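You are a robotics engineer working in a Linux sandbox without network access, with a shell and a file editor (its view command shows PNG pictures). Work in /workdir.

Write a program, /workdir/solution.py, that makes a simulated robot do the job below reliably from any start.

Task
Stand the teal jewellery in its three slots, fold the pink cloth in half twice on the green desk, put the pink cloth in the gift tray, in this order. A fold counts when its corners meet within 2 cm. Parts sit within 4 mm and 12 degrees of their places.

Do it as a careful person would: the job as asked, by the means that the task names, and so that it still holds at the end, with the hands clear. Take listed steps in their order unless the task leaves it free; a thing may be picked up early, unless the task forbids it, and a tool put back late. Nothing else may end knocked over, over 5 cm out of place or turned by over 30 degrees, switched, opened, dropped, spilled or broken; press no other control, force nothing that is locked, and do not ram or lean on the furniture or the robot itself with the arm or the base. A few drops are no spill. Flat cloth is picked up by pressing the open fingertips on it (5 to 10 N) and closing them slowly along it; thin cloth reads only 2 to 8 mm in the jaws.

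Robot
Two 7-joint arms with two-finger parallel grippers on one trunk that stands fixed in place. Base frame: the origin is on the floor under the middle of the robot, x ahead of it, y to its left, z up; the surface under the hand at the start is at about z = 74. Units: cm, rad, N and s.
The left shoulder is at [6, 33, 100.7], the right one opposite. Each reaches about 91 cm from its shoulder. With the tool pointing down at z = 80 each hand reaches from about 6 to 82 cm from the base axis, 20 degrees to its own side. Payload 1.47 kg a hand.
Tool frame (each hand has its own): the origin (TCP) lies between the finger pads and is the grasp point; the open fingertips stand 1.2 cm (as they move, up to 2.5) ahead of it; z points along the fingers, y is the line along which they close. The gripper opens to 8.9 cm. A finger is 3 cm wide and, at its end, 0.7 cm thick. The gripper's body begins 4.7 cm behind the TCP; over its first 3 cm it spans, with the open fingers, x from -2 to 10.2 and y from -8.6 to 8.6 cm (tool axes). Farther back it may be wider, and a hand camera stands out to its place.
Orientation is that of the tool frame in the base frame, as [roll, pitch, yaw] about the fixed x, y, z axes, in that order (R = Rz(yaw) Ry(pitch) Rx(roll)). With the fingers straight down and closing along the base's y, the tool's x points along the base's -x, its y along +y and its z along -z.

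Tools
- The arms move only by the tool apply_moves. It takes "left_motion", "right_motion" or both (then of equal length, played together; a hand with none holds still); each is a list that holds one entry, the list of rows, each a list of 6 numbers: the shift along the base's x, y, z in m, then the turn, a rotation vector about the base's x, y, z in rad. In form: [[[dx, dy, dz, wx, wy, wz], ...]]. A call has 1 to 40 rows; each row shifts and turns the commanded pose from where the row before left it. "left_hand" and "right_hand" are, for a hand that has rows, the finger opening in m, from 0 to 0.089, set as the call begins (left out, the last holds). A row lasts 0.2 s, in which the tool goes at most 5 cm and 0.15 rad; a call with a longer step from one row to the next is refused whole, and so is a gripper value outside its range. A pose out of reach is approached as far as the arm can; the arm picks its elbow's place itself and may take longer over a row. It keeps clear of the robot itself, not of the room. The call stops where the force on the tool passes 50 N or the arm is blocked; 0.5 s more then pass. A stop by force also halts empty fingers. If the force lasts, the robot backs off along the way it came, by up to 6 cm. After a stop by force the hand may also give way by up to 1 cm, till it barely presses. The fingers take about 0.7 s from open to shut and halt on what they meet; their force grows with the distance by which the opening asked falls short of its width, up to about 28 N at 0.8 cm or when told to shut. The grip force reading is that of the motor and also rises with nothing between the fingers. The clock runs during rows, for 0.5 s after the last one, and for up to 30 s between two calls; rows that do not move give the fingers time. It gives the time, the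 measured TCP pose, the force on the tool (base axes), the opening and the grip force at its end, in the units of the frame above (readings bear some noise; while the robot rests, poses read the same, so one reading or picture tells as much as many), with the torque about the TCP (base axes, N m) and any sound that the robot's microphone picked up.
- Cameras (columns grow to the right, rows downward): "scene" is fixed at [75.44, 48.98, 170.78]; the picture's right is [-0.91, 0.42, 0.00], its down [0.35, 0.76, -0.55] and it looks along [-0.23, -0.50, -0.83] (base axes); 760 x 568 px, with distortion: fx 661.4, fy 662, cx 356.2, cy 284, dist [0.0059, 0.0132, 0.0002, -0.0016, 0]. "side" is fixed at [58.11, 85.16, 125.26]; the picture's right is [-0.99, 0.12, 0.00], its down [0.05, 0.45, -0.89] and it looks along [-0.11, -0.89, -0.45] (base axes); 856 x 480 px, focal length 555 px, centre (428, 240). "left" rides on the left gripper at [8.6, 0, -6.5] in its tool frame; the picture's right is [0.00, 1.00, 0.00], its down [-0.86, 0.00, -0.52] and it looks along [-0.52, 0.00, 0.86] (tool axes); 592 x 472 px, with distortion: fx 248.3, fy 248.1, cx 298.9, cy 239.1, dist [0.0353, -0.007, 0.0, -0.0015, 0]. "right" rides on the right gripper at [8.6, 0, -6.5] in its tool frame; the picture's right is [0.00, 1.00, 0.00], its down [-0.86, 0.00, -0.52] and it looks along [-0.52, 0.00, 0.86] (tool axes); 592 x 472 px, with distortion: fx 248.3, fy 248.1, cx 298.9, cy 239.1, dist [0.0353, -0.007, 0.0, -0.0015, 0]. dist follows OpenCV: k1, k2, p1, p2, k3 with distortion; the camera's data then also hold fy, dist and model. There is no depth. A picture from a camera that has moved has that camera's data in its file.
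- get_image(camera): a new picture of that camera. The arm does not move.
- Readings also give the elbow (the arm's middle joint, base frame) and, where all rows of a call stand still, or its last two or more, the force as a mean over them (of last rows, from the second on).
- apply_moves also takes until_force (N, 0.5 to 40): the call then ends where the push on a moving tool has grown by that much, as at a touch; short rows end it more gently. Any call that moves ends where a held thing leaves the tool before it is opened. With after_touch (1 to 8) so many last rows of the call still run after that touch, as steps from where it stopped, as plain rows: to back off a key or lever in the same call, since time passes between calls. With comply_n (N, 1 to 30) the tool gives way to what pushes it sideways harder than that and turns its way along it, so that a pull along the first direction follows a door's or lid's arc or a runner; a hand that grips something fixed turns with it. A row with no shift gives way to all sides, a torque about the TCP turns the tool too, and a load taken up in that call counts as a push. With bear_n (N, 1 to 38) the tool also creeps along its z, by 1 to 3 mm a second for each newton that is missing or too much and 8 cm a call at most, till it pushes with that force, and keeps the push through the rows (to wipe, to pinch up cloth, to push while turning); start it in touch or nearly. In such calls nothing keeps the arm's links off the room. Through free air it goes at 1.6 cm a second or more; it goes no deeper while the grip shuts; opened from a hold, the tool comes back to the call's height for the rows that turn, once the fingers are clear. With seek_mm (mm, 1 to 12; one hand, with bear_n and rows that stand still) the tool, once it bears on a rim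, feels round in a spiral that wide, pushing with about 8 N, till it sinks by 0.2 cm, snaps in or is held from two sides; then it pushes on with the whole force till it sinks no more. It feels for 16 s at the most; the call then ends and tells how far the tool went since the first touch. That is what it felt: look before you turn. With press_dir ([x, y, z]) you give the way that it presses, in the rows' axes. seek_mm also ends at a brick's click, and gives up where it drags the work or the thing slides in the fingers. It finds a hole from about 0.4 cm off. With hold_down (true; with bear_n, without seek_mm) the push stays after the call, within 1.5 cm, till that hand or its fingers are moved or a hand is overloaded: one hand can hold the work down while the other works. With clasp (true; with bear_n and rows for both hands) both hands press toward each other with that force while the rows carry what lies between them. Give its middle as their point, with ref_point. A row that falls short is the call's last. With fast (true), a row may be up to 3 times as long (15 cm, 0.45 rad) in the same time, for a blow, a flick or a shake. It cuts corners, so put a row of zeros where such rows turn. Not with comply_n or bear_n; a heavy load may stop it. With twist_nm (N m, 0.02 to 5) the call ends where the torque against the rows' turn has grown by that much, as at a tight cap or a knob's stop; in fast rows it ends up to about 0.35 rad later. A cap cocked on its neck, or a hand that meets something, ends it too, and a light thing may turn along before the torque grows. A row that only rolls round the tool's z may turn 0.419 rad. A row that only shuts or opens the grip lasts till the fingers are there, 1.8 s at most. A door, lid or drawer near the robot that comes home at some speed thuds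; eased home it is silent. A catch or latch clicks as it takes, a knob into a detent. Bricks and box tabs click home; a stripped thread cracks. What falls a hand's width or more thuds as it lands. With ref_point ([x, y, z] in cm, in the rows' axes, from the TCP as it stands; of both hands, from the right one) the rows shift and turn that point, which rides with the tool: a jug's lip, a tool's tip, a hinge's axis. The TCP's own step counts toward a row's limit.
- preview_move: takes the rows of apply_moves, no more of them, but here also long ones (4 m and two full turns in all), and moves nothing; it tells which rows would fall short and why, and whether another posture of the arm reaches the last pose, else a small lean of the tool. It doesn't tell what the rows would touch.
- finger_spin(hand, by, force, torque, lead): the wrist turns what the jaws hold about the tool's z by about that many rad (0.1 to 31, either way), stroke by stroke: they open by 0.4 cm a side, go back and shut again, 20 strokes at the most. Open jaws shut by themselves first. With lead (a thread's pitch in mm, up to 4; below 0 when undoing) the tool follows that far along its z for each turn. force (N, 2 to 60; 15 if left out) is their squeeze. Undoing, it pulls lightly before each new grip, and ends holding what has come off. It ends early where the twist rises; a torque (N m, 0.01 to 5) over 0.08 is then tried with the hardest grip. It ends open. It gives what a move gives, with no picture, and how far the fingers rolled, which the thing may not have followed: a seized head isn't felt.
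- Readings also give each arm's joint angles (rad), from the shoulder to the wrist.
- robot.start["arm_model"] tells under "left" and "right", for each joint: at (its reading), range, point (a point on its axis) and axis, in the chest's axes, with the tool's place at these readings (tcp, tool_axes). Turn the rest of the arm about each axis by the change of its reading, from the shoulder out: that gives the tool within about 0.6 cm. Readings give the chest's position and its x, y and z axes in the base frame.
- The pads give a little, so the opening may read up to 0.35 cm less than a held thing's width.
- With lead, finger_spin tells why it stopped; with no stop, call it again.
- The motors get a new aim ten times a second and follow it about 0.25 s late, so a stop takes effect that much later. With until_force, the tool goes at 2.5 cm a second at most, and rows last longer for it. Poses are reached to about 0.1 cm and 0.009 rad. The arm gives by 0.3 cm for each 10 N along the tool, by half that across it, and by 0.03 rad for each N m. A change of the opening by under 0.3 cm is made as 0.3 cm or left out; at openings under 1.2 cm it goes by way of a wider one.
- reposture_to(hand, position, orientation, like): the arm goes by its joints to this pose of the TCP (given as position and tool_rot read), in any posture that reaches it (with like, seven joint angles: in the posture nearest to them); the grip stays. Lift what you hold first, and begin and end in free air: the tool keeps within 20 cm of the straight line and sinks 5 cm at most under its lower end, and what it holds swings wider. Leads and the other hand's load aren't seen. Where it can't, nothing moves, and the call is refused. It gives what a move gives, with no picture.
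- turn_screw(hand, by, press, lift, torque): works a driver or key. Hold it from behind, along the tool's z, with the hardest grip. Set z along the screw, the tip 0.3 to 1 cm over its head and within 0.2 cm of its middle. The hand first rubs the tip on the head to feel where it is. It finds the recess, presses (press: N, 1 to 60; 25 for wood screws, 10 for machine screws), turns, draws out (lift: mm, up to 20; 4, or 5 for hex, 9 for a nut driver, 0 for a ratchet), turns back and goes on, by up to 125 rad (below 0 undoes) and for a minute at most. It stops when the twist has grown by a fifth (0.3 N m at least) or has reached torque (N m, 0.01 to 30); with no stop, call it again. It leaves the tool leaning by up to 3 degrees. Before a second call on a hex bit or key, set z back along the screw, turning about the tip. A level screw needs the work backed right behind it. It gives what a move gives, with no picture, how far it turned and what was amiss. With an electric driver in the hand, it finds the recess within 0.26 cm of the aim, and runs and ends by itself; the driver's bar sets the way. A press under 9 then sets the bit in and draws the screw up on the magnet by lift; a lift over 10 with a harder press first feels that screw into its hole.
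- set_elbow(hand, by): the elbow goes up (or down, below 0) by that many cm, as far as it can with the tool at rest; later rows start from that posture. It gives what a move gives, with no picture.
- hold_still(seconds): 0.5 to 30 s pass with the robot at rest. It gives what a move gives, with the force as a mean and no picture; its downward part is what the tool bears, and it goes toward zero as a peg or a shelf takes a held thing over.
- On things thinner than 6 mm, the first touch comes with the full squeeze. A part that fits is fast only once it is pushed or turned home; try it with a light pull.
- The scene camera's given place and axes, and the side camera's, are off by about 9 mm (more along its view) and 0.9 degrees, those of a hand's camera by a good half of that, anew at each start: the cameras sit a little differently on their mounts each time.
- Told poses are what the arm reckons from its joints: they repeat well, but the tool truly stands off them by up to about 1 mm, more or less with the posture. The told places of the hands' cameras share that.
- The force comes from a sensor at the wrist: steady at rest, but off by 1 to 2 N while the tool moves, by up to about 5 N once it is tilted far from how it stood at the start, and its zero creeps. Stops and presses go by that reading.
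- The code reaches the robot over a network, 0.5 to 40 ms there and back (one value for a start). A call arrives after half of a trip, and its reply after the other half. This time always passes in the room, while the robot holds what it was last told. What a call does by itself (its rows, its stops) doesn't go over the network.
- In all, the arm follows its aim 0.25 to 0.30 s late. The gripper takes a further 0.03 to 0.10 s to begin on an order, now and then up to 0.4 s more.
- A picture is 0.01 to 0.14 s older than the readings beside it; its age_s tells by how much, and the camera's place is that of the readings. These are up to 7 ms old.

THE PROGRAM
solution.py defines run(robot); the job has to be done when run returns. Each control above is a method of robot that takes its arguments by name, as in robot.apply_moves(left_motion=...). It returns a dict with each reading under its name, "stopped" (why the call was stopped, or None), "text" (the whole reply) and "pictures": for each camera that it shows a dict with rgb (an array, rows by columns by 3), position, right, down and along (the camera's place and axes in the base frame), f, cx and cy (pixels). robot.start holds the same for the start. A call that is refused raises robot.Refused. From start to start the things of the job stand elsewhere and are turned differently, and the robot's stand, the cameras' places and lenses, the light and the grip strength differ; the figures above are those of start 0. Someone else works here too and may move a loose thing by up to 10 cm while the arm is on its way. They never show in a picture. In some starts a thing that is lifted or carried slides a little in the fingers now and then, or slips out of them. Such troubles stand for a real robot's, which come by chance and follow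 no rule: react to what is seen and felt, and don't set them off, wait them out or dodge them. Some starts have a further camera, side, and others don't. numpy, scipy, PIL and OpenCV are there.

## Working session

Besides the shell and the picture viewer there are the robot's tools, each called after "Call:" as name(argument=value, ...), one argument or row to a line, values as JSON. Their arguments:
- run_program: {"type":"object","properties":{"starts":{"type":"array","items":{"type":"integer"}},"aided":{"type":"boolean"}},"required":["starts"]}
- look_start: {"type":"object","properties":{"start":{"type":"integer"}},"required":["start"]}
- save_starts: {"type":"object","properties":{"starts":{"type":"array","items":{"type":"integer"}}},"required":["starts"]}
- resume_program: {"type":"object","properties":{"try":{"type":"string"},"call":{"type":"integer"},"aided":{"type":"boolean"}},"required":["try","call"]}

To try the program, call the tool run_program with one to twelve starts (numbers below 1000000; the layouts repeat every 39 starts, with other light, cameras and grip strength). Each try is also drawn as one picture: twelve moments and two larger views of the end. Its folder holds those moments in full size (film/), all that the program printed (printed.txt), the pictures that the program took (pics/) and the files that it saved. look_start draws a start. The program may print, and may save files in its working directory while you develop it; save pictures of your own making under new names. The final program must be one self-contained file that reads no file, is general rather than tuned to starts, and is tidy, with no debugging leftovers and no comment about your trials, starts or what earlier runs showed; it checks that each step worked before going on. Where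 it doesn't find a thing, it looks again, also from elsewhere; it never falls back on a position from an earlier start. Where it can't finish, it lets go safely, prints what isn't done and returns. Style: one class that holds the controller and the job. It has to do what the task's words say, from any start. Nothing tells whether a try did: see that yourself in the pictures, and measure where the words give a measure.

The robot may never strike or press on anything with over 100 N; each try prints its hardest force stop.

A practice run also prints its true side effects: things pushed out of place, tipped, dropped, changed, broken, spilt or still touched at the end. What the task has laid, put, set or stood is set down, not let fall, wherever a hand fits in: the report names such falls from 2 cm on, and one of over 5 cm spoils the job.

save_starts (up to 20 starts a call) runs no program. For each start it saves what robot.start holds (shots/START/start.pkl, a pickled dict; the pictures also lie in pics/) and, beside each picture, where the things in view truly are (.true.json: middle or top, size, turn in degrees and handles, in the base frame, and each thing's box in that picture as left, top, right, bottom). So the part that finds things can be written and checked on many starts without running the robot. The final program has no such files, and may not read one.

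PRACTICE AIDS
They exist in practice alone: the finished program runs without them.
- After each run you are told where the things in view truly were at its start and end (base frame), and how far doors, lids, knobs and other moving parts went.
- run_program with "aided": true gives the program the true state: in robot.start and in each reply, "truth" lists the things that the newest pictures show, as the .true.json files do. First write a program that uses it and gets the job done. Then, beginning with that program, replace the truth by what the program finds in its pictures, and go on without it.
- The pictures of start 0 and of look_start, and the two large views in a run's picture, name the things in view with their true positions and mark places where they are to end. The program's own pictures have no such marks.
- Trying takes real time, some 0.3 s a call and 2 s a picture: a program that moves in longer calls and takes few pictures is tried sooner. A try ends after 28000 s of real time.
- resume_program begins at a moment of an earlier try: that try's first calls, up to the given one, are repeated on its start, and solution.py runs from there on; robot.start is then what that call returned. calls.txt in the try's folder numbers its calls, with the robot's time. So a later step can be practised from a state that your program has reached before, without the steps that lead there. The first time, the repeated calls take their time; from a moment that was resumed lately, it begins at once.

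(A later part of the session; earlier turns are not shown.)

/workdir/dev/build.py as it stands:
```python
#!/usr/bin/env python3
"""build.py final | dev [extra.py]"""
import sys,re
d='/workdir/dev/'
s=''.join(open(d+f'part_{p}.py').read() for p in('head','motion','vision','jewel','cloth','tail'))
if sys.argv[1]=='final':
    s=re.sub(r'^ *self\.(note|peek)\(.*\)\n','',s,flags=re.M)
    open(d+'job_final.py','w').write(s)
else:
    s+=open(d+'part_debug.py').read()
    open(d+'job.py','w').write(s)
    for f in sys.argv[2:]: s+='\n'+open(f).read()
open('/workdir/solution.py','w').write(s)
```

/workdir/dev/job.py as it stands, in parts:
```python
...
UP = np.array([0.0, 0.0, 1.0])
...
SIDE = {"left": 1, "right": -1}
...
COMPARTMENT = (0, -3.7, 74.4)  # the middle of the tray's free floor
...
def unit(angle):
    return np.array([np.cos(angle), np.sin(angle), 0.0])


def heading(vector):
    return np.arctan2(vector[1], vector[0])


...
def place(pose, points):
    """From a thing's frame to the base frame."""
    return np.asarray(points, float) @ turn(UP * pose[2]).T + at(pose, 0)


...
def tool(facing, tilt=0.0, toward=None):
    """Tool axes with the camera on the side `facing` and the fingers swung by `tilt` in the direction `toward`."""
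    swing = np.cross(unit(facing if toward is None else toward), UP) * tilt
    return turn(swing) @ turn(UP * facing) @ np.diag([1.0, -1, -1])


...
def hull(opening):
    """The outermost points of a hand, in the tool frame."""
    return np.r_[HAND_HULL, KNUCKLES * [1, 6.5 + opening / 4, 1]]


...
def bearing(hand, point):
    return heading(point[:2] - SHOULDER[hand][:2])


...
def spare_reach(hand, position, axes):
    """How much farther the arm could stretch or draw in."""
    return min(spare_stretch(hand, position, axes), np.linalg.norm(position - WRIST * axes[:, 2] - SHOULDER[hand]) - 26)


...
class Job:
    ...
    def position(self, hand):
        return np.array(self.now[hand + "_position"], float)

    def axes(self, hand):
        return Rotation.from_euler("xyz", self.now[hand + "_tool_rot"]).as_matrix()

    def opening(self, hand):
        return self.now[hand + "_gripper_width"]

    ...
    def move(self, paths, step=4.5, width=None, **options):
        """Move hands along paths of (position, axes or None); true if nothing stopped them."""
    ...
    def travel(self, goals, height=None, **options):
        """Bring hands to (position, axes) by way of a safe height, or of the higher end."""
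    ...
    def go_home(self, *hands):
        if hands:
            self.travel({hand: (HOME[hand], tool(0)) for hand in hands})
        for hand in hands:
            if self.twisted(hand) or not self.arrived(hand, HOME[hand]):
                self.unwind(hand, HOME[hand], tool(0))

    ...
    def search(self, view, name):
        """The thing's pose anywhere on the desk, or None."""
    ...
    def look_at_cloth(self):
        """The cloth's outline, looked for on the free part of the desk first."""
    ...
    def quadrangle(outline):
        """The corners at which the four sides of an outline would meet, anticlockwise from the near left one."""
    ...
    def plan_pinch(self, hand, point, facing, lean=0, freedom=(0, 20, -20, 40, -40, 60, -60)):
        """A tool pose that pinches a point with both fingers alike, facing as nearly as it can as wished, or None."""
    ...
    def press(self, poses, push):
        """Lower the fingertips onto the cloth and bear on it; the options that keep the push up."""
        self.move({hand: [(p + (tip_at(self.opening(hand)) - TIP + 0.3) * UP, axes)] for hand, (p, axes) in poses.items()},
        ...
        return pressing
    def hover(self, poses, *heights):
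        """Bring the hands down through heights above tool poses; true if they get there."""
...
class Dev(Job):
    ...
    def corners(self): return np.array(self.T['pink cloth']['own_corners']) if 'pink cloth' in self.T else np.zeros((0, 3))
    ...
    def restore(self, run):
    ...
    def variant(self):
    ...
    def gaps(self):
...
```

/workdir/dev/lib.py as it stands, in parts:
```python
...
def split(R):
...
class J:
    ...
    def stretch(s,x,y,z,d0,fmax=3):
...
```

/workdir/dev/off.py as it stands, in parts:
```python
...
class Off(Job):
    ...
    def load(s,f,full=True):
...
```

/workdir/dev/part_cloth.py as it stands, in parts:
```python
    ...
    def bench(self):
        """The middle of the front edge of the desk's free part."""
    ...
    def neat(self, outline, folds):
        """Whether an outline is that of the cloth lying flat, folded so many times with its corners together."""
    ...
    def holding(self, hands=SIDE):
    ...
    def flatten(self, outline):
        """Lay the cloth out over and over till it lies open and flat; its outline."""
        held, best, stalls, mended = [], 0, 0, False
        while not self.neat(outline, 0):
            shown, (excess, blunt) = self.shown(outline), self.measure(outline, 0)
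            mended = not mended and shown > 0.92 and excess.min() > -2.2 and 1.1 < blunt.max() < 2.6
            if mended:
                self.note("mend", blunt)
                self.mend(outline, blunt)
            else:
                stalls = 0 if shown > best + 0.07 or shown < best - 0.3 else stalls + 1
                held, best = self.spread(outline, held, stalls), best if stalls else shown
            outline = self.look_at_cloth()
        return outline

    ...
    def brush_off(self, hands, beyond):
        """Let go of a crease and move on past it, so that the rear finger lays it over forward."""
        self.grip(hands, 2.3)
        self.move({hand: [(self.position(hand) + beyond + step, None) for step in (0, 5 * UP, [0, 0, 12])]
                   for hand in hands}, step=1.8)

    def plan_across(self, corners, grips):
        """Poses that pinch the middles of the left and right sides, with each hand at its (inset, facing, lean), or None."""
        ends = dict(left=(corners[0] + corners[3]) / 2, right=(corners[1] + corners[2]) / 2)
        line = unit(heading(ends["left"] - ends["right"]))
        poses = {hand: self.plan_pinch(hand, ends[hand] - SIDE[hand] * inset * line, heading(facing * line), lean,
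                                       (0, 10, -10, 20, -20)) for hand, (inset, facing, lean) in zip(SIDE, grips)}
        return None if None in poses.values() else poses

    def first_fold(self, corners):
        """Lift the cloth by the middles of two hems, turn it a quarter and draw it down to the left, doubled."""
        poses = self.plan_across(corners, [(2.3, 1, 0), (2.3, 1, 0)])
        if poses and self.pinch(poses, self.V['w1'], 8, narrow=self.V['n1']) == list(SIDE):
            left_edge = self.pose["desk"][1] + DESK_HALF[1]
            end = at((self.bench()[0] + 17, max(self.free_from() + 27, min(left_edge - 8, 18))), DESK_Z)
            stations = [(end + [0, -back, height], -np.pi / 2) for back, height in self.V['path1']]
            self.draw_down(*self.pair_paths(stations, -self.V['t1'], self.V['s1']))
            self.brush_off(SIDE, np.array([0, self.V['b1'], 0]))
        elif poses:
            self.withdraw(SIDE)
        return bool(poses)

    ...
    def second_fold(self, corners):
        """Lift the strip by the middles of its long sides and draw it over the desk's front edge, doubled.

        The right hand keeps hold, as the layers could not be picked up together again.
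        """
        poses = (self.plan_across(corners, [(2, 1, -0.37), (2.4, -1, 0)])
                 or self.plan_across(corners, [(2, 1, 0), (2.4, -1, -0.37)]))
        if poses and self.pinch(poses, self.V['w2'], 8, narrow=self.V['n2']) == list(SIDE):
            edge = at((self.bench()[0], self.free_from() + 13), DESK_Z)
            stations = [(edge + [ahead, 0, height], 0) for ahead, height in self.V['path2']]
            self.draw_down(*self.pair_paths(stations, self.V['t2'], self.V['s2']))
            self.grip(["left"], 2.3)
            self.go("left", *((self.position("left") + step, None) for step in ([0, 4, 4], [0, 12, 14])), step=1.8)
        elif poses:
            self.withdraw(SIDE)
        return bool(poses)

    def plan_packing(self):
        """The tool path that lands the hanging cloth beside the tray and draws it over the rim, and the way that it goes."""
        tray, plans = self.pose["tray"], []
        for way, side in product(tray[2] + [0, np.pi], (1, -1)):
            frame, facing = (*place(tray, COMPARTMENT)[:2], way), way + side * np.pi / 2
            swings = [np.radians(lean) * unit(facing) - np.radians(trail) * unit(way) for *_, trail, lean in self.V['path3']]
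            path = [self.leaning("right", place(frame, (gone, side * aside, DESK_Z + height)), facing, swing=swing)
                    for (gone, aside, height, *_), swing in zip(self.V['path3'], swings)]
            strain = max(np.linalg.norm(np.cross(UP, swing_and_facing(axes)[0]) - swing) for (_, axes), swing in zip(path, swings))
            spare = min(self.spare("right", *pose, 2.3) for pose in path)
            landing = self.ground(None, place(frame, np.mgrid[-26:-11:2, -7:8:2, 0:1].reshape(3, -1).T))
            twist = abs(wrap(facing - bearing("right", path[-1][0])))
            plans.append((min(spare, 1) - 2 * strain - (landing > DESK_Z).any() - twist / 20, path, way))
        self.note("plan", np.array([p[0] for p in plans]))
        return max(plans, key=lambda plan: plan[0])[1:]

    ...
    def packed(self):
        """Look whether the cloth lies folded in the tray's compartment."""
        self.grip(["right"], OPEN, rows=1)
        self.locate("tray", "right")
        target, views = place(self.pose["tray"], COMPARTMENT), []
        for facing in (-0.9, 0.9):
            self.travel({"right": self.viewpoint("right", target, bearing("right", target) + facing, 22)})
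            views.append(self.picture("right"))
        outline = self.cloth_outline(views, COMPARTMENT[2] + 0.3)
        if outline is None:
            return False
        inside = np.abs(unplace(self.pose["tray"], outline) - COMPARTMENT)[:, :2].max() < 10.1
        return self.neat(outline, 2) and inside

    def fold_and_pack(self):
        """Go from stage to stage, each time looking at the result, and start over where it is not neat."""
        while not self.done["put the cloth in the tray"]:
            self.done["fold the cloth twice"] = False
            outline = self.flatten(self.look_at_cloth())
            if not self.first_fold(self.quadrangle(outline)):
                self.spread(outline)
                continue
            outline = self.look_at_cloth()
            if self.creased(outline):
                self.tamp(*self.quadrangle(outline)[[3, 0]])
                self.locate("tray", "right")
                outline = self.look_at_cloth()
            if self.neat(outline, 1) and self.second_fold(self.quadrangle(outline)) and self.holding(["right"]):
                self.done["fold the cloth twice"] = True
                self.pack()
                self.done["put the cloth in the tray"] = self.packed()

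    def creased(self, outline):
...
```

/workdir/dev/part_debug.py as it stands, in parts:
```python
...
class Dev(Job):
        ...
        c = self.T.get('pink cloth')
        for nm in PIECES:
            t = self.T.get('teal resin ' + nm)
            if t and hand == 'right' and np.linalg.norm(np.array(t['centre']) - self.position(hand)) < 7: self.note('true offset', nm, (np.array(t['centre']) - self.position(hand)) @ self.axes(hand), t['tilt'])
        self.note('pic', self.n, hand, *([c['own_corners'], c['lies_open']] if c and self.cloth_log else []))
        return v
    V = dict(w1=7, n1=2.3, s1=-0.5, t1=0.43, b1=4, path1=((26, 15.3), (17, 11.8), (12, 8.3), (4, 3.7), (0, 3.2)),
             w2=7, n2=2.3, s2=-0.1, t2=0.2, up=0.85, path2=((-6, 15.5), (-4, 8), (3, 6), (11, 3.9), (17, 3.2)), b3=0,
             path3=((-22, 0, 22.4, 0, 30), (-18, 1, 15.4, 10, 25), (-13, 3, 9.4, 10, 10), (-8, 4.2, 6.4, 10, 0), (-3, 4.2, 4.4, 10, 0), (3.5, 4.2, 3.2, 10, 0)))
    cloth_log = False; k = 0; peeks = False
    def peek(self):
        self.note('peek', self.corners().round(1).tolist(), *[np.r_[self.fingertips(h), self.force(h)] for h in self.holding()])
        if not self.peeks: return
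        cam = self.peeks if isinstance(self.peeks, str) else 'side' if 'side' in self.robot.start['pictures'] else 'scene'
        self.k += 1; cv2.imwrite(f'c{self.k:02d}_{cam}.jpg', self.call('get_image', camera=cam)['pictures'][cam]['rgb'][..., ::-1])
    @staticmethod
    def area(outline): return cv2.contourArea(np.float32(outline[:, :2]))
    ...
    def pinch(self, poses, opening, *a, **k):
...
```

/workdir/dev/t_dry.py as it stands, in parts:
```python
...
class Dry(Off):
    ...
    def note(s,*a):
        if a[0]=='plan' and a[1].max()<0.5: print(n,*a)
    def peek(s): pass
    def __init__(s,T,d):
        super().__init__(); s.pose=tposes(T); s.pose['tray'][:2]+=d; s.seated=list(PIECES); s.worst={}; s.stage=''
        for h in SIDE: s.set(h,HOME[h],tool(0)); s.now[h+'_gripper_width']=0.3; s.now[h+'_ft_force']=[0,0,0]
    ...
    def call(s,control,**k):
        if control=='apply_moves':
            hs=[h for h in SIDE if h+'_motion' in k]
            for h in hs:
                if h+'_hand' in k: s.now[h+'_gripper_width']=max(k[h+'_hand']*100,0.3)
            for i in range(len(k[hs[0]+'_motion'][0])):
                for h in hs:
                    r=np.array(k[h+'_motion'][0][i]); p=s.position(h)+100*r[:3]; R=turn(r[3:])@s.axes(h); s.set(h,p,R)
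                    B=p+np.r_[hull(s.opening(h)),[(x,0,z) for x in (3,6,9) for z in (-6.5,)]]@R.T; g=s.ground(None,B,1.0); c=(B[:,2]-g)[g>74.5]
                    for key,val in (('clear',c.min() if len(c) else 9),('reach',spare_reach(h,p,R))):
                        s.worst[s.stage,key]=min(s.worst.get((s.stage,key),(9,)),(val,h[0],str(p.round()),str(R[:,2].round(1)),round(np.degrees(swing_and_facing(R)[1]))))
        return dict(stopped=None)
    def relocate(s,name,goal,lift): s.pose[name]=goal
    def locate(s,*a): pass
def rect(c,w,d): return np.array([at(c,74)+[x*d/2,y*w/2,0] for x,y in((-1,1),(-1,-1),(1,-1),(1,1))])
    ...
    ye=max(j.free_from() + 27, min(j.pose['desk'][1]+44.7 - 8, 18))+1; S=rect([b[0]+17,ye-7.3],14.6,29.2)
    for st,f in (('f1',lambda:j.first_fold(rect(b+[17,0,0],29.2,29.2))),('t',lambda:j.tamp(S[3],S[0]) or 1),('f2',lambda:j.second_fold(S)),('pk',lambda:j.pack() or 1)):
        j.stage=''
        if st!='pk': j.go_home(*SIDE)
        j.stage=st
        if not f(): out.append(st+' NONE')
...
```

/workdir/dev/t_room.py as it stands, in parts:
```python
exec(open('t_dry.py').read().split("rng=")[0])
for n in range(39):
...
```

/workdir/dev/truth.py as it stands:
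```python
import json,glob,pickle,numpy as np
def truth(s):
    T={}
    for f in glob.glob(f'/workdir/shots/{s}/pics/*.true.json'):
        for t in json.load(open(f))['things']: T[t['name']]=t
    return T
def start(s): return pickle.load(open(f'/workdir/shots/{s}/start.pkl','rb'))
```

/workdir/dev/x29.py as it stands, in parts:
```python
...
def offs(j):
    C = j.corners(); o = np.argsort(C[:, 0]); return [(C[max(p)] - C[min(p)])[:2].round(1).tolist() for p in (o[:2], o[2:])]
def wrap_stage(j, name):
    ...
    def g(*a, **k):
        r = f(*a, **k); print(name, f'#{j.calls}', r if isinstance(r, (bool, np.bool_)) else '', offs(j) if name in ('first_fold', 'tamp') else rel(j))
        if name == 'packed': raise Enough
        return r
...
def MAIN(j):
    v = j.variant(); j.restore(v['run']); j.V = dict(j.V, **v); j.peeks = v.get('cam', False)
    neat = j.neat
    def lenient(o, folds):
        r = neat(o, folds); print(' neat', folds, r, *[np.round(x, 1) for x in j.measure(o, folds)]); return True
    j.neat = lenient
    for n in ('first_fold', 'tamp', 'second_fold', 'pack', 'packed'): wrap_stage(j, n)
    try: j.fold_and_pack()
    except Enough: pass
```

```bash
cd /workdir/dev; sed -n '116,120p' ../runs/104_start327/calls.txt | cut -c1-120; grep -h "^T1" ../runs/0[89]*/printed.txt | sort | uniq -c | cut -c1-160; cat > x30.py <<'E'
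def rel(j):
    C = j.corners(); return f"{(C - C.mean(0))[:, :2].round(1).tolist()} z {np.round(C[:, 2] - 74, 1)} max {max(j.gaps())} top {j.T['pink cloth']['top_z'] - 74:.1f}"
def offs(j):
    C = j.corners(); o = np.argsort(C[:, 0]); prs = [sorted(p, key=lambda k: k in j.upper) for p in (o[:2], o[2:])]
    return f"{[(C[a] - C[b])[:2].round(1).tolist() for a, b in prs]} mid {C.mean(0)[:2]} top {j.T['pink cloth']['top_z'] - 74:.1f}"
def iron(j, Q, spots, w=6, inset=1.2, push=5, drag=4, face=90):
    along = unit(heading(Q[3] - Q[0])); out = np.cross(UP, along); mid = (Q[0] + Q[3]) / 2 - inset * out
    poses = {h: j.plan_pinch(h, mid + s * along, heading(along) + np.radians(face), 0, [0]) for h, s in spots.items()}
    j.travel({h: (p + 7 * UP, R) for h, (p, R) in poses.items()}, width=w); j.hover(poses, 3.5)
    pressing = j.press(poses, push); print('  pressed', offs(j))
    j.move({h: [(j.position(h) + drag * out, None)] for h in poses}, step=0.8, **pressing); print('  dragged', offs(j))
    j.move({h: [(j.position(h) + 8 * UP, None)] for h in poses}, step=2.5)
def MAIN(j):
    v = j.variant(); j.restore(v['run']); j.V = dict(j.V, **v); j.upper = v['upper']
    P = pickle.load(open(f"/workdir/runs/{v['run']}/{v['top']}_top.pkl", 'rb')); j.pose = P['pose']; Q = j.quadrangle(P['outline'])
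    for k in v['iron']:
        iron(j, Q, **k); Q = j.quadrangle(j.look_at_cloth()); print(k, offs(j))
E
cat > variants.json <<'E'
[{"run":"104_start327","top":"c06","upper":[1,2],"iron":[{"spots":{"left":9.3,"right":-9.3}}]},
{"run":"104_start327","top":"c06","upper":[1,2],"iron":[{"spots":{"left":0},"w":8.9}]}]
E
python3 build.py dev x30.py
```

```text
116 223.4 s apply_moves
117 223.5 s get_image
118 223.5 s get_image
119 226.8 s apply_moves
120 229.4 s apply_moves
      1 T1 [[-14.4, 0.0], [14.5, 0.1], [14.4, 0.2], [-14.6, -0.4]] z [0.1 0.1 0.1 0.1] max 29.1 top 1.1
      1 T1 [[-14.4, 0.1], [14.5, 0.2], [14.4, 0.2], [-14.6, -0.4]] z [0.1 0.1 0.1 0.1] max 29.1 top 1.2
```

Call:
resume_program(
  try="104_start327",
  call=118,
  aided=true,
)

```text
start 327: the program ran to its end; ended at 241 s after 11 calls; force stops 1, the hardest at 63 N; side effects: none; picture: runs/105_start327/film.png
truly, at the start (base frame, cm): blue gift tray middle [57.6, -24.9, 75.4], turned -89.0 degrees; teal resin bangle middle [39.3, 26.8, 78.2], turned 103.0 degrees; teal resin ring middle [40.9, 19.6, 76.5], turned 103.0 degrees; teal resin pendant middle [42.1, 14.4, 76.7], turned 103.0 degrees; pink cloth middle [57.7, 21.4, 75.7], its own corners [[57.8, 10.5, 74.1], [52.5, 20.3, 74.1], [64.8, 32.0, 76.3], [60.4, 28.7, 74.7]], 21% lying open; green desk top [54.9, -6.2, 74.0], turned -90.0 degrees; gift tray top [53.9, -24.9, 74.4], turned -89.0 degrees; jewellery rest middle [40.5, 21.7, 75.0], turned -77.0 degrees
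truly, at the end (base frame, cm): blue gift tray middle [57.6, -24.9, 75.4], turned -89.0 degrees; teal resin bangle middle [36.3, -17.0, 78.2], turned 87.0 degrees; teal resin ring middle [35.9, -24.8, 76.5], turned 87.0 degrees; teal resin pendant middle [35.7, -30.0, 76.7], turned 87.0 degrees; pink cloth middle [47.2, 21.7, 74.2], its own corners [[32.7, 15.9, 74.1], [32.7, 14.1, 74.1], [62.0, 14.3, 74.1], [61.6, 16.0, 74.1]], 51% lying open; green desk top [54.9, -6.2, 74.0], turned -90.0 degrees; gift tray top [53.9, -24.9, 74.4], turned -89.0 degrees
truly, parts that move: door lever turns from 0 (shut) to 40 (open) degrees: -0 at the start, -0 to -0 on the way, -0 at the end
  pressed [[0.0, 1.6], [-0.3, 1.7]] mid [47.12 11.08] top 1.0
  dragged [[0.0, 1.8], [-0.3, 1.7]] mid [47.23 15.02] top 1.0
{'spots': {'left': 9.3, 'right': -9.3}} [[0.0, 1.8], [-0.4, 1.7]] mid [47.25 15.07] top 1.2
```

Call:
resume_program(
  try="104_start327",
  call=118,
  aided=true,
)

```text
start 327: the program ran to its end; ended at 240 s after 9 calls; force stops 0; side effects: none; picture: runs/106_start327/film.png
truly, at the start (base frame, cm): blue gift tray middle [57.6, -24.9, 75.4], turned -89.0 degrees; teal resin bangle middle [39.3, 26.8, 78.2], turned 103.0 degrees; teal resin ring middle [40.9, 19.6, 76.5], turned 103.0 degrees; teal resin pendant middle [42.1, 14.4, 76.7], turned 103.0 degrees; pink cloth middle [57.7, 21.4, 75.7], its own corners [[57.8, 10.5, 74.1], [52.5, 20.3, 74.1], [64.8, 32.0, 76.3], [60.4, 28.7, 74.7]], 21% lying open; green desk top [54.9, -6.2, 74.0], turned -90.0 degrees; gift tray top [53.9, -24.9, 74.4], turned -89.0 degrees; jewellery rest middle [40.5, 21.7, 75.0], turned -77.0 degrees
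truly, at the end (base frame, cm): blue gift tray middle [57.6, -24.9, 75.4], turned -89.0 degrees; teal resin bangle middle [36.3, -17.0, 78.2], turned 87.0 degrees; teal resin ring middle [35.9, -24.8, 76.5], turned 87.0 degrees; teal resin pendant middle [35.7, -30.0, 76.7], turned 87.0 degrees; pink cloth middle [47.2, 21.3, 74.3], its own corners [[32.7, 15.5, 74.1], [32.6, 14.4, 74.1], [61.6, 13.6, 74.1], [61.4, 15.3, 74.1]], 51% lying open; green desk top [54.9, -6.2, 74.0], turned -90.0 degrees; gift tray top [53.9, -24.9, 74.4], turned -89.0 degrees; jewellery rest middle [36.1, -22.8, 75.0], turned -93.0 degrees
  pressed [[0.1, 1.1], [-0.3, 1.7]] mid [47.  10.9] top 2.2
  dragged [[0.1, 1.0], [-0.2, 1.7]] mid [47.08 14.62] top 2.2
{'spots': {'left': 0}, 'w': 8.9} [[0.1, 1.1], [-0.2, 1.7]] mid [47.08 14.7 ] top 1.6
```

```bash
cd /workdir/dev; cat > t_off2.py <<'E'
import glob,re,sys,numpy as np,ast
np.set_printoptions(precision=1,suppress=True,linewidth=200)
def C(l): return np.array(ast.literal_eval(re.search(r'\[\[.*?\]\]',l).group(0)))
R=[]
for f in sorted(sum((glob.glob(f'/workdir/runs/{p}*/log.txt') for p in sys.argv[2:]),[])):
    L=open(f).readlines(); sg=float(sys.argv[1])
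    for i,l in enumerate(L):
        if 'R first_fold begin' in l:
            C0=C(next(x for x in L[i::-1] if ' TOP ' in x)); seg=[]
            for x in L[i:]:
                seg.append(x)
                if ' TOP ' in x: break
            P=[C(x) for x in seg if ' peek ' in x or ' TOP ' in x]
            if len(P)<3: continue
            k=next(n for n,x in enumerate(seg) if ' shut ' in x); pos={x.split()[3]:np.array(re.search(r'\[(.*?)\]',x).group(1).split(),float) for x in seg[k-2:k]}
            o=np.argsort(C0[:,0]); near,far=[sorted(p,key=lambda k:C0[k,1]) for p in (o[:2],o[2:])]
            H=P[-3]; row=[]
            for a,b,h in zip(near,far,'rl'):
                v=(C0[b]-C0[a])[:2]; n=np.linalg.norm(v); e=2*((pos[h][:2]-(C0[a]+C0[b])[:2]/2)@v/n)
                row.append((29.2-n,e,H[b,2]-H[a,2])); R.append(row[-1])
            print(f.split('/')[3][4:],*[np.array(r) for r in row])
R=np.array(R); print('deficit, vision, hang: mean',R.mean(0),'sd',R.std(0)); 
for lo,hi in((-1,0.4),(0.4,1),(1,4)):
    m=(R[:,0]>lo)&(R[:,0]<=hi); print(lo,hi,m.sum(),'resid %.2f %.2f'%((R[m,2]-R[m,1]).mean(),(R[m,2]-R[m,1]).std()),'hang %.2f %.2f'%(R[m,2].mean(),R[m,2].std()))
E
python3 t_off2.py -1 084 076 2>&1 | cut -c1-150
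```

```text
start237 [ 0.7 -0.7 -1.1] [ 0.7 -0.2 -0.7]
start241 [1.1 1.2 1. ] [-0.   0.5 -0.6]
start241 [1.8 1.8 0.6] [ 1.8  0.1 -0.5]
start247 [ 0.8  0.6 -1. ] [-0.3 -0.4  0. ]
start248 [ 0.4 -0.7 -0.4] [ 0.4  0.3 -0.4]
start259 [ 0.7 -0.9 -1.6] [-0.1 -0.7 -0.2]
start260 [ 0.2 -0.3 -0.6] [ 1.2  0.4 -0.5]
start261 [ 0.4 -0.3 -1.1] [ 0.3  0.1 -0.3]
start261 [-0.1 -0.1 -0.9] [ 0.2 -0.6 -0.6]
start269 [1.2 1.5 1.4] [ 1.3 -0.9 -0.6]
start271 [ 0.6 -0.7 -0.9] [2.3 2.1 0.9]
start272 [0.8 1.  0. ] [ 0.1 -0.2 -1.3]
start272 [ 0.3 -0.2 -0.2] [ 1.4 -0.1  0.2]
start282 [2.  2.3 0.6] [ 0.3  0.4 -0.5]
start312 [ 0.1 -0.1 -0.3] [0.9 0.7 0.4]
start313 [ 0.6 -0.5 -1.4] [ 1.6 -0.2 -0.4]
start317 [-0.3  0.1 -0.8] [ 0.8 -0.   1.7]
start323 [ 0.3  0.2 -0.2] [0.2 0.1 0.2]
start325 [ 2.3  0.9 -0.5] [ 1.7 -0.9  0.2]
start327 [ 1.1 -0.  -3.4] [ 0.1 -0.4 -1.6]
start329 [-0.2 -0.1 -0.2] [ 0.2  0.  -1. ]
start330 [ 0.4 -0.5 -0.7] [ 0.6 -0.5 -0.3]
start335 [ 0.7 -1.5 -0.7] [-0.2 -0.1 -0.2]
start347 [-0.4 -0.3 -0.4] [ 0.3 -0.   0.3]
deficit, vision, hang: mean [ 0.6  0.  -0.4] sd [0.7 0.8 0.8]
-1 0.4 24 resid -0.36 0.52 hang -0.50 0.44
0.4 1 11 resid -0.27 0.87 hang -0.51 0.89
1 4 13 resid -0.69 1.08 hang -0.08 1.15
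```

```bash
cd /workdir/dev; grep "^   " ../runs/105_start327/log.txt | head -14 | cut -c1-210
```

```text
    228.1 #1 apply l n16 [56.31 22.85 83.58] F [-0.3 -0.1  0.5] w 5.98 0.1 q [-0.58  0.45  0.84  2.03 -0.46  0.85  2.08] 
    228.1 #1 apply r n16 [37.68 22.97 83.5 ] F [ 0.2 -0.1  0.3] w 6.05 0.1 q [ 0.79  0.76  0.37  1.38 -0.29  1.06 -0.35] 
    229.1 #2 apply l n2 [56.34 22.83 80.01] F [-0.1 -0.3  0.2] w 5.98 0.0 q [-0.56  0.54  0.81  2.04 -0.54  0.79  2.13] 
    229.1 #2 apply r n2 [37.68 22.83 80.03] F [ 0.2 -0.2  0.5] w 6.05 0.0 q [ 0.8   0.81  0.36  1.41 -0.31  0.99 -0.34] 
    231.3 #3 apply l n8 [56.22 22.83 76.37] F [-0.4 -0.1  0.6] w 5.98 0.1 q [-0.49  0.6   0.72  2.04 -0.61  0.72  2.19] 
    231.3 #3 apply r n8 [37.62 23.05 76.39] F [ 0.  -0.1  0.5] w 6.05 0.1 q [ 0.81  0.87  0.34  1.4  -0.33  0.93 -0.33] 
    232.5 #4 apply l n3 [56.29 22.76 76.26] F [-1.2  0.4  5.7] w 6.09 0.7 q [-0.49  0.61  0.72  2.04 -0.61  0.72  2.19] 
    232.5 #4 apply r n3 [37.7  23.15 76.28] F [-0.1 -1.4  5.9] w 6.09 1.2 q [ 0.81  0.87  0.34  1.4  -0.33  0.92 -0.33] 
    234.3 #5 apply l n6 [56.39 26.73 76.25] F [-0.5 -1.6  5.4] w 6.05 1.3 q [-0.56  0.58  0.7   2.07 -0.6   0.7   2.1 ] 
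    234.3 #5 apply r n6 [37.75 27.15 76.27] F [ 0.3 -1.3  5.4] w 6.09 1.4 q [ 0.89  1.01  0.33  1.14 -0.32  1.03 -0.33] 
    235.8 #6 apply l n4 [56.3  26.78 84.01] F [-0.2 -0.4  0.2] w 5.98 0.1 q [-0.67  0.42  0.85  2.05 -0.43  0.85  1.99] 
    235.8 #6 apply r n4 [37.7  27.09 83.99] F [ 0.  -0.3  0.2] w 6.05 0.1 q [ 0.89  0.91  0.35  1.1  -0.3   1.18 -0.34] 
    238.8 #7 apply l n16 [46.87 28.83 98.64] F [-12.3  34.3  -6.1] w 0.0 21.6 q [-1.94  0.7   2.24  2.42 -0.8   1.06  1.44] stopped in row 11 (right hand): the force on the tool passed its limit
    238.8 #7 apply r n16 [37.19 15.   98.15] F [ 10.6 -31.2   6.9] w 1.01 0.0 q [ 0.9   0.27  0.22  1.71 -0.39  1.11  0.48] stopped in row 11 (right hand): the force on the tool passed its limit
```

```bash
cd /workdir/dev; python3 - <<'E'
s=open('part_cloth.py').read()
s=s.replace('''        self.move({hand: [(self.position(hand) + beyond + step, None) for step in (0, 5 * UP, [0, 0, 12])]
                   for hand in hands}, step=1.8)
''','''        self.move({hand: [(self.position(hand) + beyond + step, None)
                          for step in (0, 5 * UP, [0, 7 * SIDE[hand] * (len(hands) - 1), 12])] for hand in hands}, step=1.8)
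''')
s=s.replace('''    def plan_across(self, corners, grips):''','''    def stretch(self, corners):
        """Bear on the cloth near opposite corners and slide the hands apart, which draws its last ridges flat."""
        for pair in (corners[[0, 2]], corners[[3, 1]]):
            outward = self.outward(dict(zip(SIDE, pair)))
            poses = {hand: self.plan_pinch(hand, corner - self.V['si'] * outward[hand], bearing(hand, corner))
                     for hand, corner in zip(SIDE, pair)}
            if None not in poses.values():
                self.travel({hand: (p + 6 * UP, axes) for hand, (p, axes) in poses.items()}, width=0)
                self.hover(poses, 1.2)
                pressing = self.press(poses, self.V['sp'])
                self.move({hand: [(self.position(hand) + self.V['sd'] * outward[hand], None)] for hand in SIDE}, step=0.5, **pressing)
                self.peek()
                self.move({hand: [(self.position(hand) + 6 * UP, None)] for hand in SIDE}, step=2)
                self.peek()

    def plan_across(self, corners, grips):''')
s=s.replace("poses = self.plan_across(corners, [(2.3, 1, 0), (2.3, 1, 0)])","poses = self.plan_across(corners + [self.V['bias'], 0, 0], [(2.3, 1, 0), (2.3, 1, 0)])")
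s=s.replace("frame, facing = (*place(tray, COMPARTMENT)[:2], way), way + side * np.pi / 2","frame, facing = (*place(tray, COMPARTMENT)[:2], way), way + side * (np.pi / 2 + self.V['yaw'])")
s=s.replace('''            outline = self.flatten(self.look_at_cloth())
''','''            self.stretch(self.quadrangle(self.flatten(self.look_at_cloth())))
            outline = self.look_at_cloth()
            if not self.neat(outline, 0):
                continue
''')
s=s.replace("if self.creased(outline):","if self.creased(outline) and self.V['tamp']:")
s=s.replace('''                self.locate("tray", "right")
                outline = self.look_at_cloth()
''','''                outline = self.look_at_cloth()
''')
s=s.replace('''            if self.neat(outline, 1) and self.second_fold(self.quadrangle(outline)) and self.holding(["right"]):
''','''            if self.neat(outline, 1) and self.second_fold(self.quadrangle(outline)) and self.holding(["right"]):
                self.travel({"left": (self.bench() + [6, 8, 23], tool(0, np.radians(29)))})
                self.neat(self.cloth_outline([self.picture("left")]), 2)
''')
s=s.replace('''        if poses and self.pinch(poses, self.V['w2']''','''        self.locate("tray", "right")
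        if poses and self.pinch(poses, self.V['w2']''')
s=s.replace(".max() < 10.1",".max() < 10.6")
open('part_cloth.py','w').write(s)
s=open('part_debug.py').read()
s=s.replace("b3=0,","b3=0, si=5, sp=2.5, sd=2, bias=0.55, yaw=0.2, tamp=0,").replace("(-8, 4.2, 6.4, 10, 0), (-3, 4.2, 4.4, 10, 0), (3.5, 4.2, 3.2, 10, 0)","(-8, 4.3, 6.4, 10, 0), (-3, 4.6, 4.4, 10, 0), (4.8, 4.6, 3.2, 10, 0)")
open('part_debug.py','w').write(s)
s=open('x29.py').read()
s=s.replace("offs(j) if name in ('first_fold', 'tamp') else rel(j))","offs(j) if name in ('first_fold', 'tamp') else j.gaps() if name == 'stretch' else rel(j))").replace("for n in ('first_fold',","for n in ('stretch', 'first_fold',")
s=s.replace('''    C = j.corners(); o = np.argsort(C[:, 0]); return [(C[max(p)] - C[min(p)])[:2].round(1).tolist() for p in (o[:2], o[2:])]''','''    C = j.corners(); o = np.argsort(C[:, 0]); prs = [sorted(p, key=lambda k: k in j.upper) for p in (o[:2], o[2:])]
    return f"{[(C[a] - C[b])[:2].round(1).tolist() for a, b in prs]} top {j.T['pink cloth']['top_z'] - 74:.1f}"''')
s=s.replace("        r = f(*a, **k); print","        if name == 'first_fold': j.upper = np.argsort(j.corners()[:, 0])[2:]\n        r = f(*a, **k); print")
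open('x29.py','w').write(s)
s=open('t_dry.py').read()
s=s.replace("for st,f in (('f1'","for st,f in (('s',lambda:j.stretch(rect(b+[18.5,0,0],29.2,29.2)) or 1),('f1'")
s=s.replace("    def relocate(","""    def apart(s):
        P=[s.position(h)+np.r_[hull(s.opening(h)),[(x,0,-8) for x in (3,6,9)],[(0,y,-5.5) for y in (-4,0,4)]]@s.axes(h).T for h in SIDE]
        return np.linalg.norm(P[0][:,None]-P[1],axis=2).min()
    def picture(s,h): pass
    def cloth_outline(s,*a): return np.array([s.bench()])
    def relocate(""")
s=s.replace("('reach',spare_reach(h,p,R))):","('reach',spare_reach(h,p,R)),('apart',s.apart()-4)):")
s=s.replace("        if st!='pk': j.go_home(*SIDE)\n        j.stage=st","        j.stage='l'+st\n        if st!='pk': j.look_at_cloth()\n        else: j.travel({'left': (j.bench() + [6, 8, 23], tool(0, np.radians(29)))})\n        j.stage=st")
s=s.replace("a[1].max()<0.5","a[1].max()<-0.5")
open('t_dry.py','w').write(s)
E
echo '[{"run":"084_start327"}]' > variants.json; python3 build.py dev x29.py; python3 t_dry.py | cut -c1-250 | head -24
```

```text
Traceback (most recent call last):
  File "/workdir/dev/t_dry.py", line 50, in <module>
    if st!='pk': j.look_at_cloth()
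                 ~~~~~~~~~~~~~~~^^
  File "/workdir/dev/job.py", line 1044, in look_at_cloth
    if self.now["clock"] > PATIENCE:
       ~~~~~~~~^^^^^^^^^
KeyError: 'clock'
```

```bash
cd /workdir/dev; sed -i "s/s.worst={}; s.stage=''/s.worst={}; s.stage=''; s.now['clock']=0/" t_dry.py; python3 t_dry.py | cut -c1-250 | head -24
```

```text
0 [40. 10.] room 22 ["f2 apart -2.0 ('l', '[57. 17. 78.]', '[-0.  -0.4 -0.9]', 90)"]
1 [40. 16.] room 22 ["f2 apart -2.0 ('l', '[57. 19. 78.]', '[-0.  -0.4 -0.9]', 90)"]
2 [35. 11.] room 22 ["f2 apart -2.0 ('l', '[52. 17. 78.]', '[-0.  -0.4 -0.9]', 90)"]
3 [30. 10.] room 26 ["f2 apart -2.0 ('l', '[47. 17. 78.]', '[ 0.  -0.4 -0.9]', 90)"]
4 [30. 11.] room 26 ["f2 apart -2.0 ('l', '[47. 17. 80.]', '[-0.  -0.4 -0.9]', 90)"]
5 [40.  0.] room 26 ["f2 apart -2.1 ('l', '[34. -4. 92.]', '[-0.2 -0.4 -0.9]', 90)"]
6 plan [-7.05 -5.13 -0.58  -inf]
6 [40. 19.] room 22 ["f2 apart -2.0 ('l', '[57. 22. 78.]', '[ 0.  -0.4 -0.9]', 90)"]
7 [35. 16.] room 26 ["f2 apart -2.0 ('l', '[52. 19. 78.]', '[-0.  -0.4 -0.9]', 90)"]
8 [35. 10.] room 22 ["f2 apart -2.0 ('l', '[52. 17. 78.]', '[ 0.  -0.4 -0.9]', 90)"]
10 [35.  7.] room 22 ["f2 apart -2.0 ('l', '[52. 14. 78.]', '[ 0.  -0.4 -0.9]', 90)"]
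11 [25. 14.] room 22 ["s reach -0.3 ('l', '[31. 27. 77.]', '[-0. -0. -1.]', -10)", "f2 reach -1.0 ('l', '[21. 11. 85.]', '[-0.2 -0.4 -0.9]', 90)", "f2 apart -2.0 ('l', '[42. 18. 78.]', '[-0.  -0.4 -0.9]', 90)", "lpk reach -1.5 ('l', '[31. 22. 97.]', 
12 [35. 10.] room 22 ["f2 apart -2.0 ('l', '[52. 17. 78.]', '[ 0.  -0.4 -0.9]', 90)"]
13 [50. 10.] room 22 ["f1 apart -1.6 ('r', '[54. -7. 92.]', '[-0.  -0.4 -0.9]', 0)", "f2 apart -1.1 ('l', '[44.  6. 92.]', '[-0.2 -0.4 -0.9]', 90)"]
14 [40. 16.] room 22 ["f2 apart -1.7 ('l', '[35. 17. 91.]', '[-0.2 -0.4 -0.9]', 90)", "pk apart -2.4 ('r', '[51.  9. 96.]', '[ 0.2 -0.3 -0.9]', -90)"]
15 [30. 15.] room 27 ["f2 apart -2.0 ('l', '[47. 18. 78.]', '[-0.  -0.4 -0.9]', 90)"]
16 [30. 16.] room 20 ["f2 apart -2.0 ('l', '[47. 22. 78.]', '[-0.  -0.4 -0.9]', 90)", "pk apart -0.9 ('r', '[41.  6. 98.]', '[-0.  -0.5 -0.9]', -90)"]
17 [35. 11.] room 22 ["f2 apart -2.0 ('l', '[52. 17. 78.]', '[ 0.  -0.4 -0.9]', 90)"]
18 [40. 18.] room 22 ["f2 apart -2.0 ('l', '[57. 22. 78.]', '[-0.  -0.4 -0.9]', 90)"]
19 [35.  6.] room 22 ["f2 apart -2.0 ('l', '[52. 17. 80.]', '[ 0.  -0.4 -0.9]', 90)"]
20 [35. 11.] room 22 ["f2 apart -2.0 ('l', '[52. 17. 78.]', '[ 0.  -0.4 -0.9]', 90)"]
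21 [35. 13.] room 25 ["f2 apart -2.0 ('l', '[52. 17. 78.]', '[ 0.  -0.4 -0.9]', 90)"]
22 [50. 13.] room 28 ["f1 apart -0.4 ('l', '[78. -5. 91.]', '[ 0.3 -0.6 -0.7]', 0)", "f2 apart -0.9 ('l', '[44.  9. 92.]', '[-0.2 -0.4 -0.9]', 90)"]
23 [35. 19.] room 29 ["f2 apart -2.0 ('l', '[52. 22. 80.]', '[-0.  -0.4 -0.9]', 90)"]
```

Call:
resume_program(
  try="084_start327",
  call=95,
  aided=true,
)

```text
start 327: the program ran to its end; ended at 305 s after 63 calls; force stops 0; side effects: none; picture: runs/107_start327/film.png
truly, at the start (base frame, cm): blue gift tray middle [57.6, -24.9, 75.4], turned -89.0 degrees; teal resin bangle middle [39.3, 26.8, 78.2], turned 103.0 degrees; teal resin ring middle [40.9, 19.6, 76.5], turned 103.0 degrees; teal resin pendant middle [42.1, 14.4, 76.7], turned 103.0 degrees; pink cloth middle [57.7, 21.4, 75.7], its own corners [[57.8, 10.5, 74.1], [52.5, 20.3, 74.1], [64.8, 32.0, 76.3], [60.4, 28.7, 74.7]], 21% lying open; green desk top [54.9, -6.2, 74.0], turned -90.0 degrees; gift tray top [53.9, -24.9, 74.4], turned -89.0 degrees; jewellery rest middle [40.5, 21.7, 75.0], turned -77.0 degrees
truly, at the end (base frame, cm): blue gift tray middle [57.7, -25.4, 75.4], turned -88.0 degrees; teal resin bangle middle [36.3, -17.0, 78.2], turned 87.0 degrees; teal resin ring middle [35.9, -24.8, 76.5], turned 87.0 degrees; teal resin pendant middle [35.7, -30.0, 76.7], turned 87.0 degrees; pink cloth middle [54.8, -24.9, 75.1], its own corners [[62.3, -17.9, 75.1], [62.2, -19.5, 74.5], [63.1, -19.4, 74.5], [61.3, -19.6, 74.7]], 26% lying open; green desk top [54.9, -6.2, 74.0], turned -90.0 degrees; gift tray top [54.0, -25.5, 74.4], turned -88.0 degrees; jewellery rest middle [36.1, -22.8, 75.0], turned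 -93.0 degrees
truly, parts that move: door lever turns from 0 (shut) to 40 (open) degrees: -0 at the start, -0 to -0 on the way, -0 at the end
 neat 0 True [-0.  -0.2 -0.8 -0.5] [0.5 0.5 0.5 0.4]
stretch #15  [28.9, 29.4, 29.4, 29.0, 41.8, 40.7]
 neat 0 True [-0.5 -0.4 -0.4 -0.5] [0.2 0.2 0.2 0.2]
first_fold #31 True [[-0.5, 1.6], [-0.6, 1.0]] top 1.9
 neat 1 True [ 0.3  0.4 -0.7  0.3] [0.3 0.9 0.4 0.2]
second_fold #49 True [[-1.3, 1.3], [-0.1, -0.6], [0.8, -1.2], [0.7, 0.4]] z [0.1 0.1 0.2 0.1] max 3.3 top 5.7
 neat 2 True [ 0.1 -0.5 -0.8 -1.3] [0.6 1.6 0.5 0.8]
pack #56  [[0.1, 1.2], [-0.0, -0.4], [0.9, -0.3], [-0.9, -0.5]] z [1.1 0.5 0.5 0.7] max 2.0 top 3.0
 neat 2 False [0.2 0.6 2.1 0.4] [1.5 0.9 0.9 1.2]
packed #63 True [[0.1, 1.2], [-0.0, -0.4], [0.9, -0.3], [-0.9, -0.5]] z [1.1 0.5 0.5 0.7] max 2.0 top 3.0
```

```bash
cd /workdir/dev; grep -v "^   [ 0-9.]*#" ../runs/107_start327/log.txt | grep -v " pic \|NEAT" | cut -c1-190; grep "#5[1-6] " ../runs/107_start327/log.txt | grep apply | cut -c1-100; python3 pk2.py 107/c0 107/p0
```

```text
 183.4 #3 TOP 1 0.97 [[36.7, 0.3, 74.9], [64.8, 1.5, 74.1], [64.5, 30.5, 74.1], [35.8, 29.4, 74.1]] [28.1, 29.0, 28.7, 29.1, 41.0, 40.2]
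 192.7 #8 peek [[37.4, 1.5, 74.9], [65.9, 0.5, 74.1], [63.6, 29.7, 74.1], [34.7, 30.4, 74.1]]
 194.0 #9 peek [[37.8, 1.2, 74.9], [66.2, 0.1, 74.1], [64.4, 28.8, 74.1], [36.2, 29.2, 74.1]]
 201.4 #14 peek [[36.5, -0.6, 74.1], [65.7, 0.6, 74.1], [65.9, 30.3, 74.1], [36.4, 28.8, 74.1]]
 202.6 #15 peek [[36.8, -0.1, 74.7], [65.7, 0.6, 74.1], [65.8, 30.0, 74.1], [36.4, 28.9, 74.1]]
 205.3 #18 TOP 2 0.98 [[36.8, -0.1, 74.7], [65.7, 0.6, 74.1], [65.8, 30.0, 74.1], [36.4, 28.9, 74.1]] [28.9, 29.4, 29.4, 29.0, 41.8, 40.7]
 216.2 #23 shut 2.17 2.2
 216.2 #23 peek [[39.3, 0.0, 74.7], [63.6, 0.4, 74.1], [63.7, 30.1, 74.1], [39.1, 29.2, 74.1]]
 218.3 #25 peek [[40.1, 0.0, 74.7], [63.2, 0.5, 74.1], [62.9, 30.1, 74.1], [39.7, 29.2, 74.1]] [51.43 26.95 74.42 -0.2  -0.2   0.4 ] [51.75  2.73 74.38  0.2   0.    0.6 ]
 219.5 #26 PINCH ['left', 'right'] 0.21 0.28
 225.6 #28 peek [[32.8, -2.8, 77.7], [32.7, -5.4, 77.7], [62.1, -5.0, 78.0], [61.6, -4.3, 77.6]] [59.39 -4.6  89.26 -0.6   0.2   0.3 ] [34.63 -4.64 89.25  0.4  -0.1   0.3 ]
 230.0 #29 peek [[32.1, 11.9, 74.1], [32.5, 10.3, 74.1], [62.1, 10.3, 74.1], [61.4, 11.3, 74.1]] [59.36 21.38 77.2  -0.3  -0.2  -0.2 ] [34.76 21.43 77.06  0.4  -0.2   0.1 ]
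 236.9 #34 TOP 3 0.5 [[32.1, 11.8, 74.1], [32.6, 10.2, 74.1], [62.0, 10.3, 74.1], [61.4, 11.3, 74.1]] [1.7, 29.4, 1.2, 29.3, 29.9, 28.8]
 252.4 #41 shut 2.13 2.2
 252.4 #41 peek [[34.7, 11.9, 74.1], [35.2, 10.3, 74.1], [59.8, 10.3, 74.1], [59.2, 11.4, 74.1]]
 258.8 #43 peek [[34.3, 12.6, 74.1], [35.1, 10.5, 74.1], [58.7, 9.8, 74.1], [58.4, 11.0, 74.1]] [47.03 21.13 75.1  -0.2  -0.6   0.3 ] [47.03 12.57 74.43  0.4   0.6   0.8 ]
 259.9 #44 PINCH ['left', 'right'] 0.28 0.28
 266.1 #46 peek [[24.9, 4.1, 76.0], [23.9, 2.2, 77.5], [25.0, 0.5, 77.6], [24.8, 2.0, 77.4]] [24.01 11.79 89.78  0.   -0.4   0.3 ] [24.15  3.08 89.22  0.4   0.4   0.3 ]
 270.5 #47 peek [[35.3, 3.0, 74.1], [36.4, 0.9, 74.1], [37.4, 0.3, 74.1], [37.2, 2.0, 74.1]] [47.04 11.74 77.52 -0.3  -0.1   0.1 ] [47.02  3.11 77.    0.1   0.1   0.3 ]
 278.7 #51 TOP 4 0.22 [[35.3, 2.9, 74.1], [36.5, 1.1, 74.1], [37.4, 0.3, 74.2], [37.3, 2.0, 74.1]] [2.2, 1.2, 1.7, 2.2, 3.3, 1.2]
 278.7 #51 plan [0.99 -inf -inf 0.98]
 286.6 #53 peek [[61.6, -0.9, 85.4], [61.5, -1.3, 87.3], [61.5, -0.2, 88.1], [60.4, -1.1, 86.9]] [53.57 -2.98 96.3   0.6  -0.2  -0.3 ]
 291.6 #54 peek [[62.3, -17.9, 75.1], [62.1, -19.6, 74.5], [63.0, -19.7, 74.5], [61.2, -19.8, 74.7]] [ 58.79 -29.65  77.2    0.2    0.     0.1 ]
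 304.9 #63 TOP 5 0.27 [[62.3, -17.9, 75.1], [62.2, -19.5, 74.5], [63.1, -19.4, 74.5], [61.3, -19.6, 74.7]] [1.6, 0.9, 1.8, 2.0, 1.7, 0.9]
 304.9 #63 real 302.22
    285.6 #52 apply r n30 [52.32 -3.25 98.54] F [ 0.6 -0.3 -0.6] w 0.28 28.2 q [ 0.73 -0.02 -0.12  2
    291.6 #54 apply r n22 [ 58.8  -30.09  79.66] F [0.2 0.  0.1] w 0.28 27.8 q [ 0.26  0.45 -0.27  1
    293.0 #55 apply r n3 [ 58.81 -30.08  79.66] F [ 0.3 -0.2  0.1] w 2.27 0.0 q [ 0.26  0.45 -0.27  
    295.2 #56 apply r n8 [ 58.78 -30.07  91.73] F [ 0.2 -0.1  0.4] w 2.27 0.0 q [ 0.27  0.26 -0.31  
```

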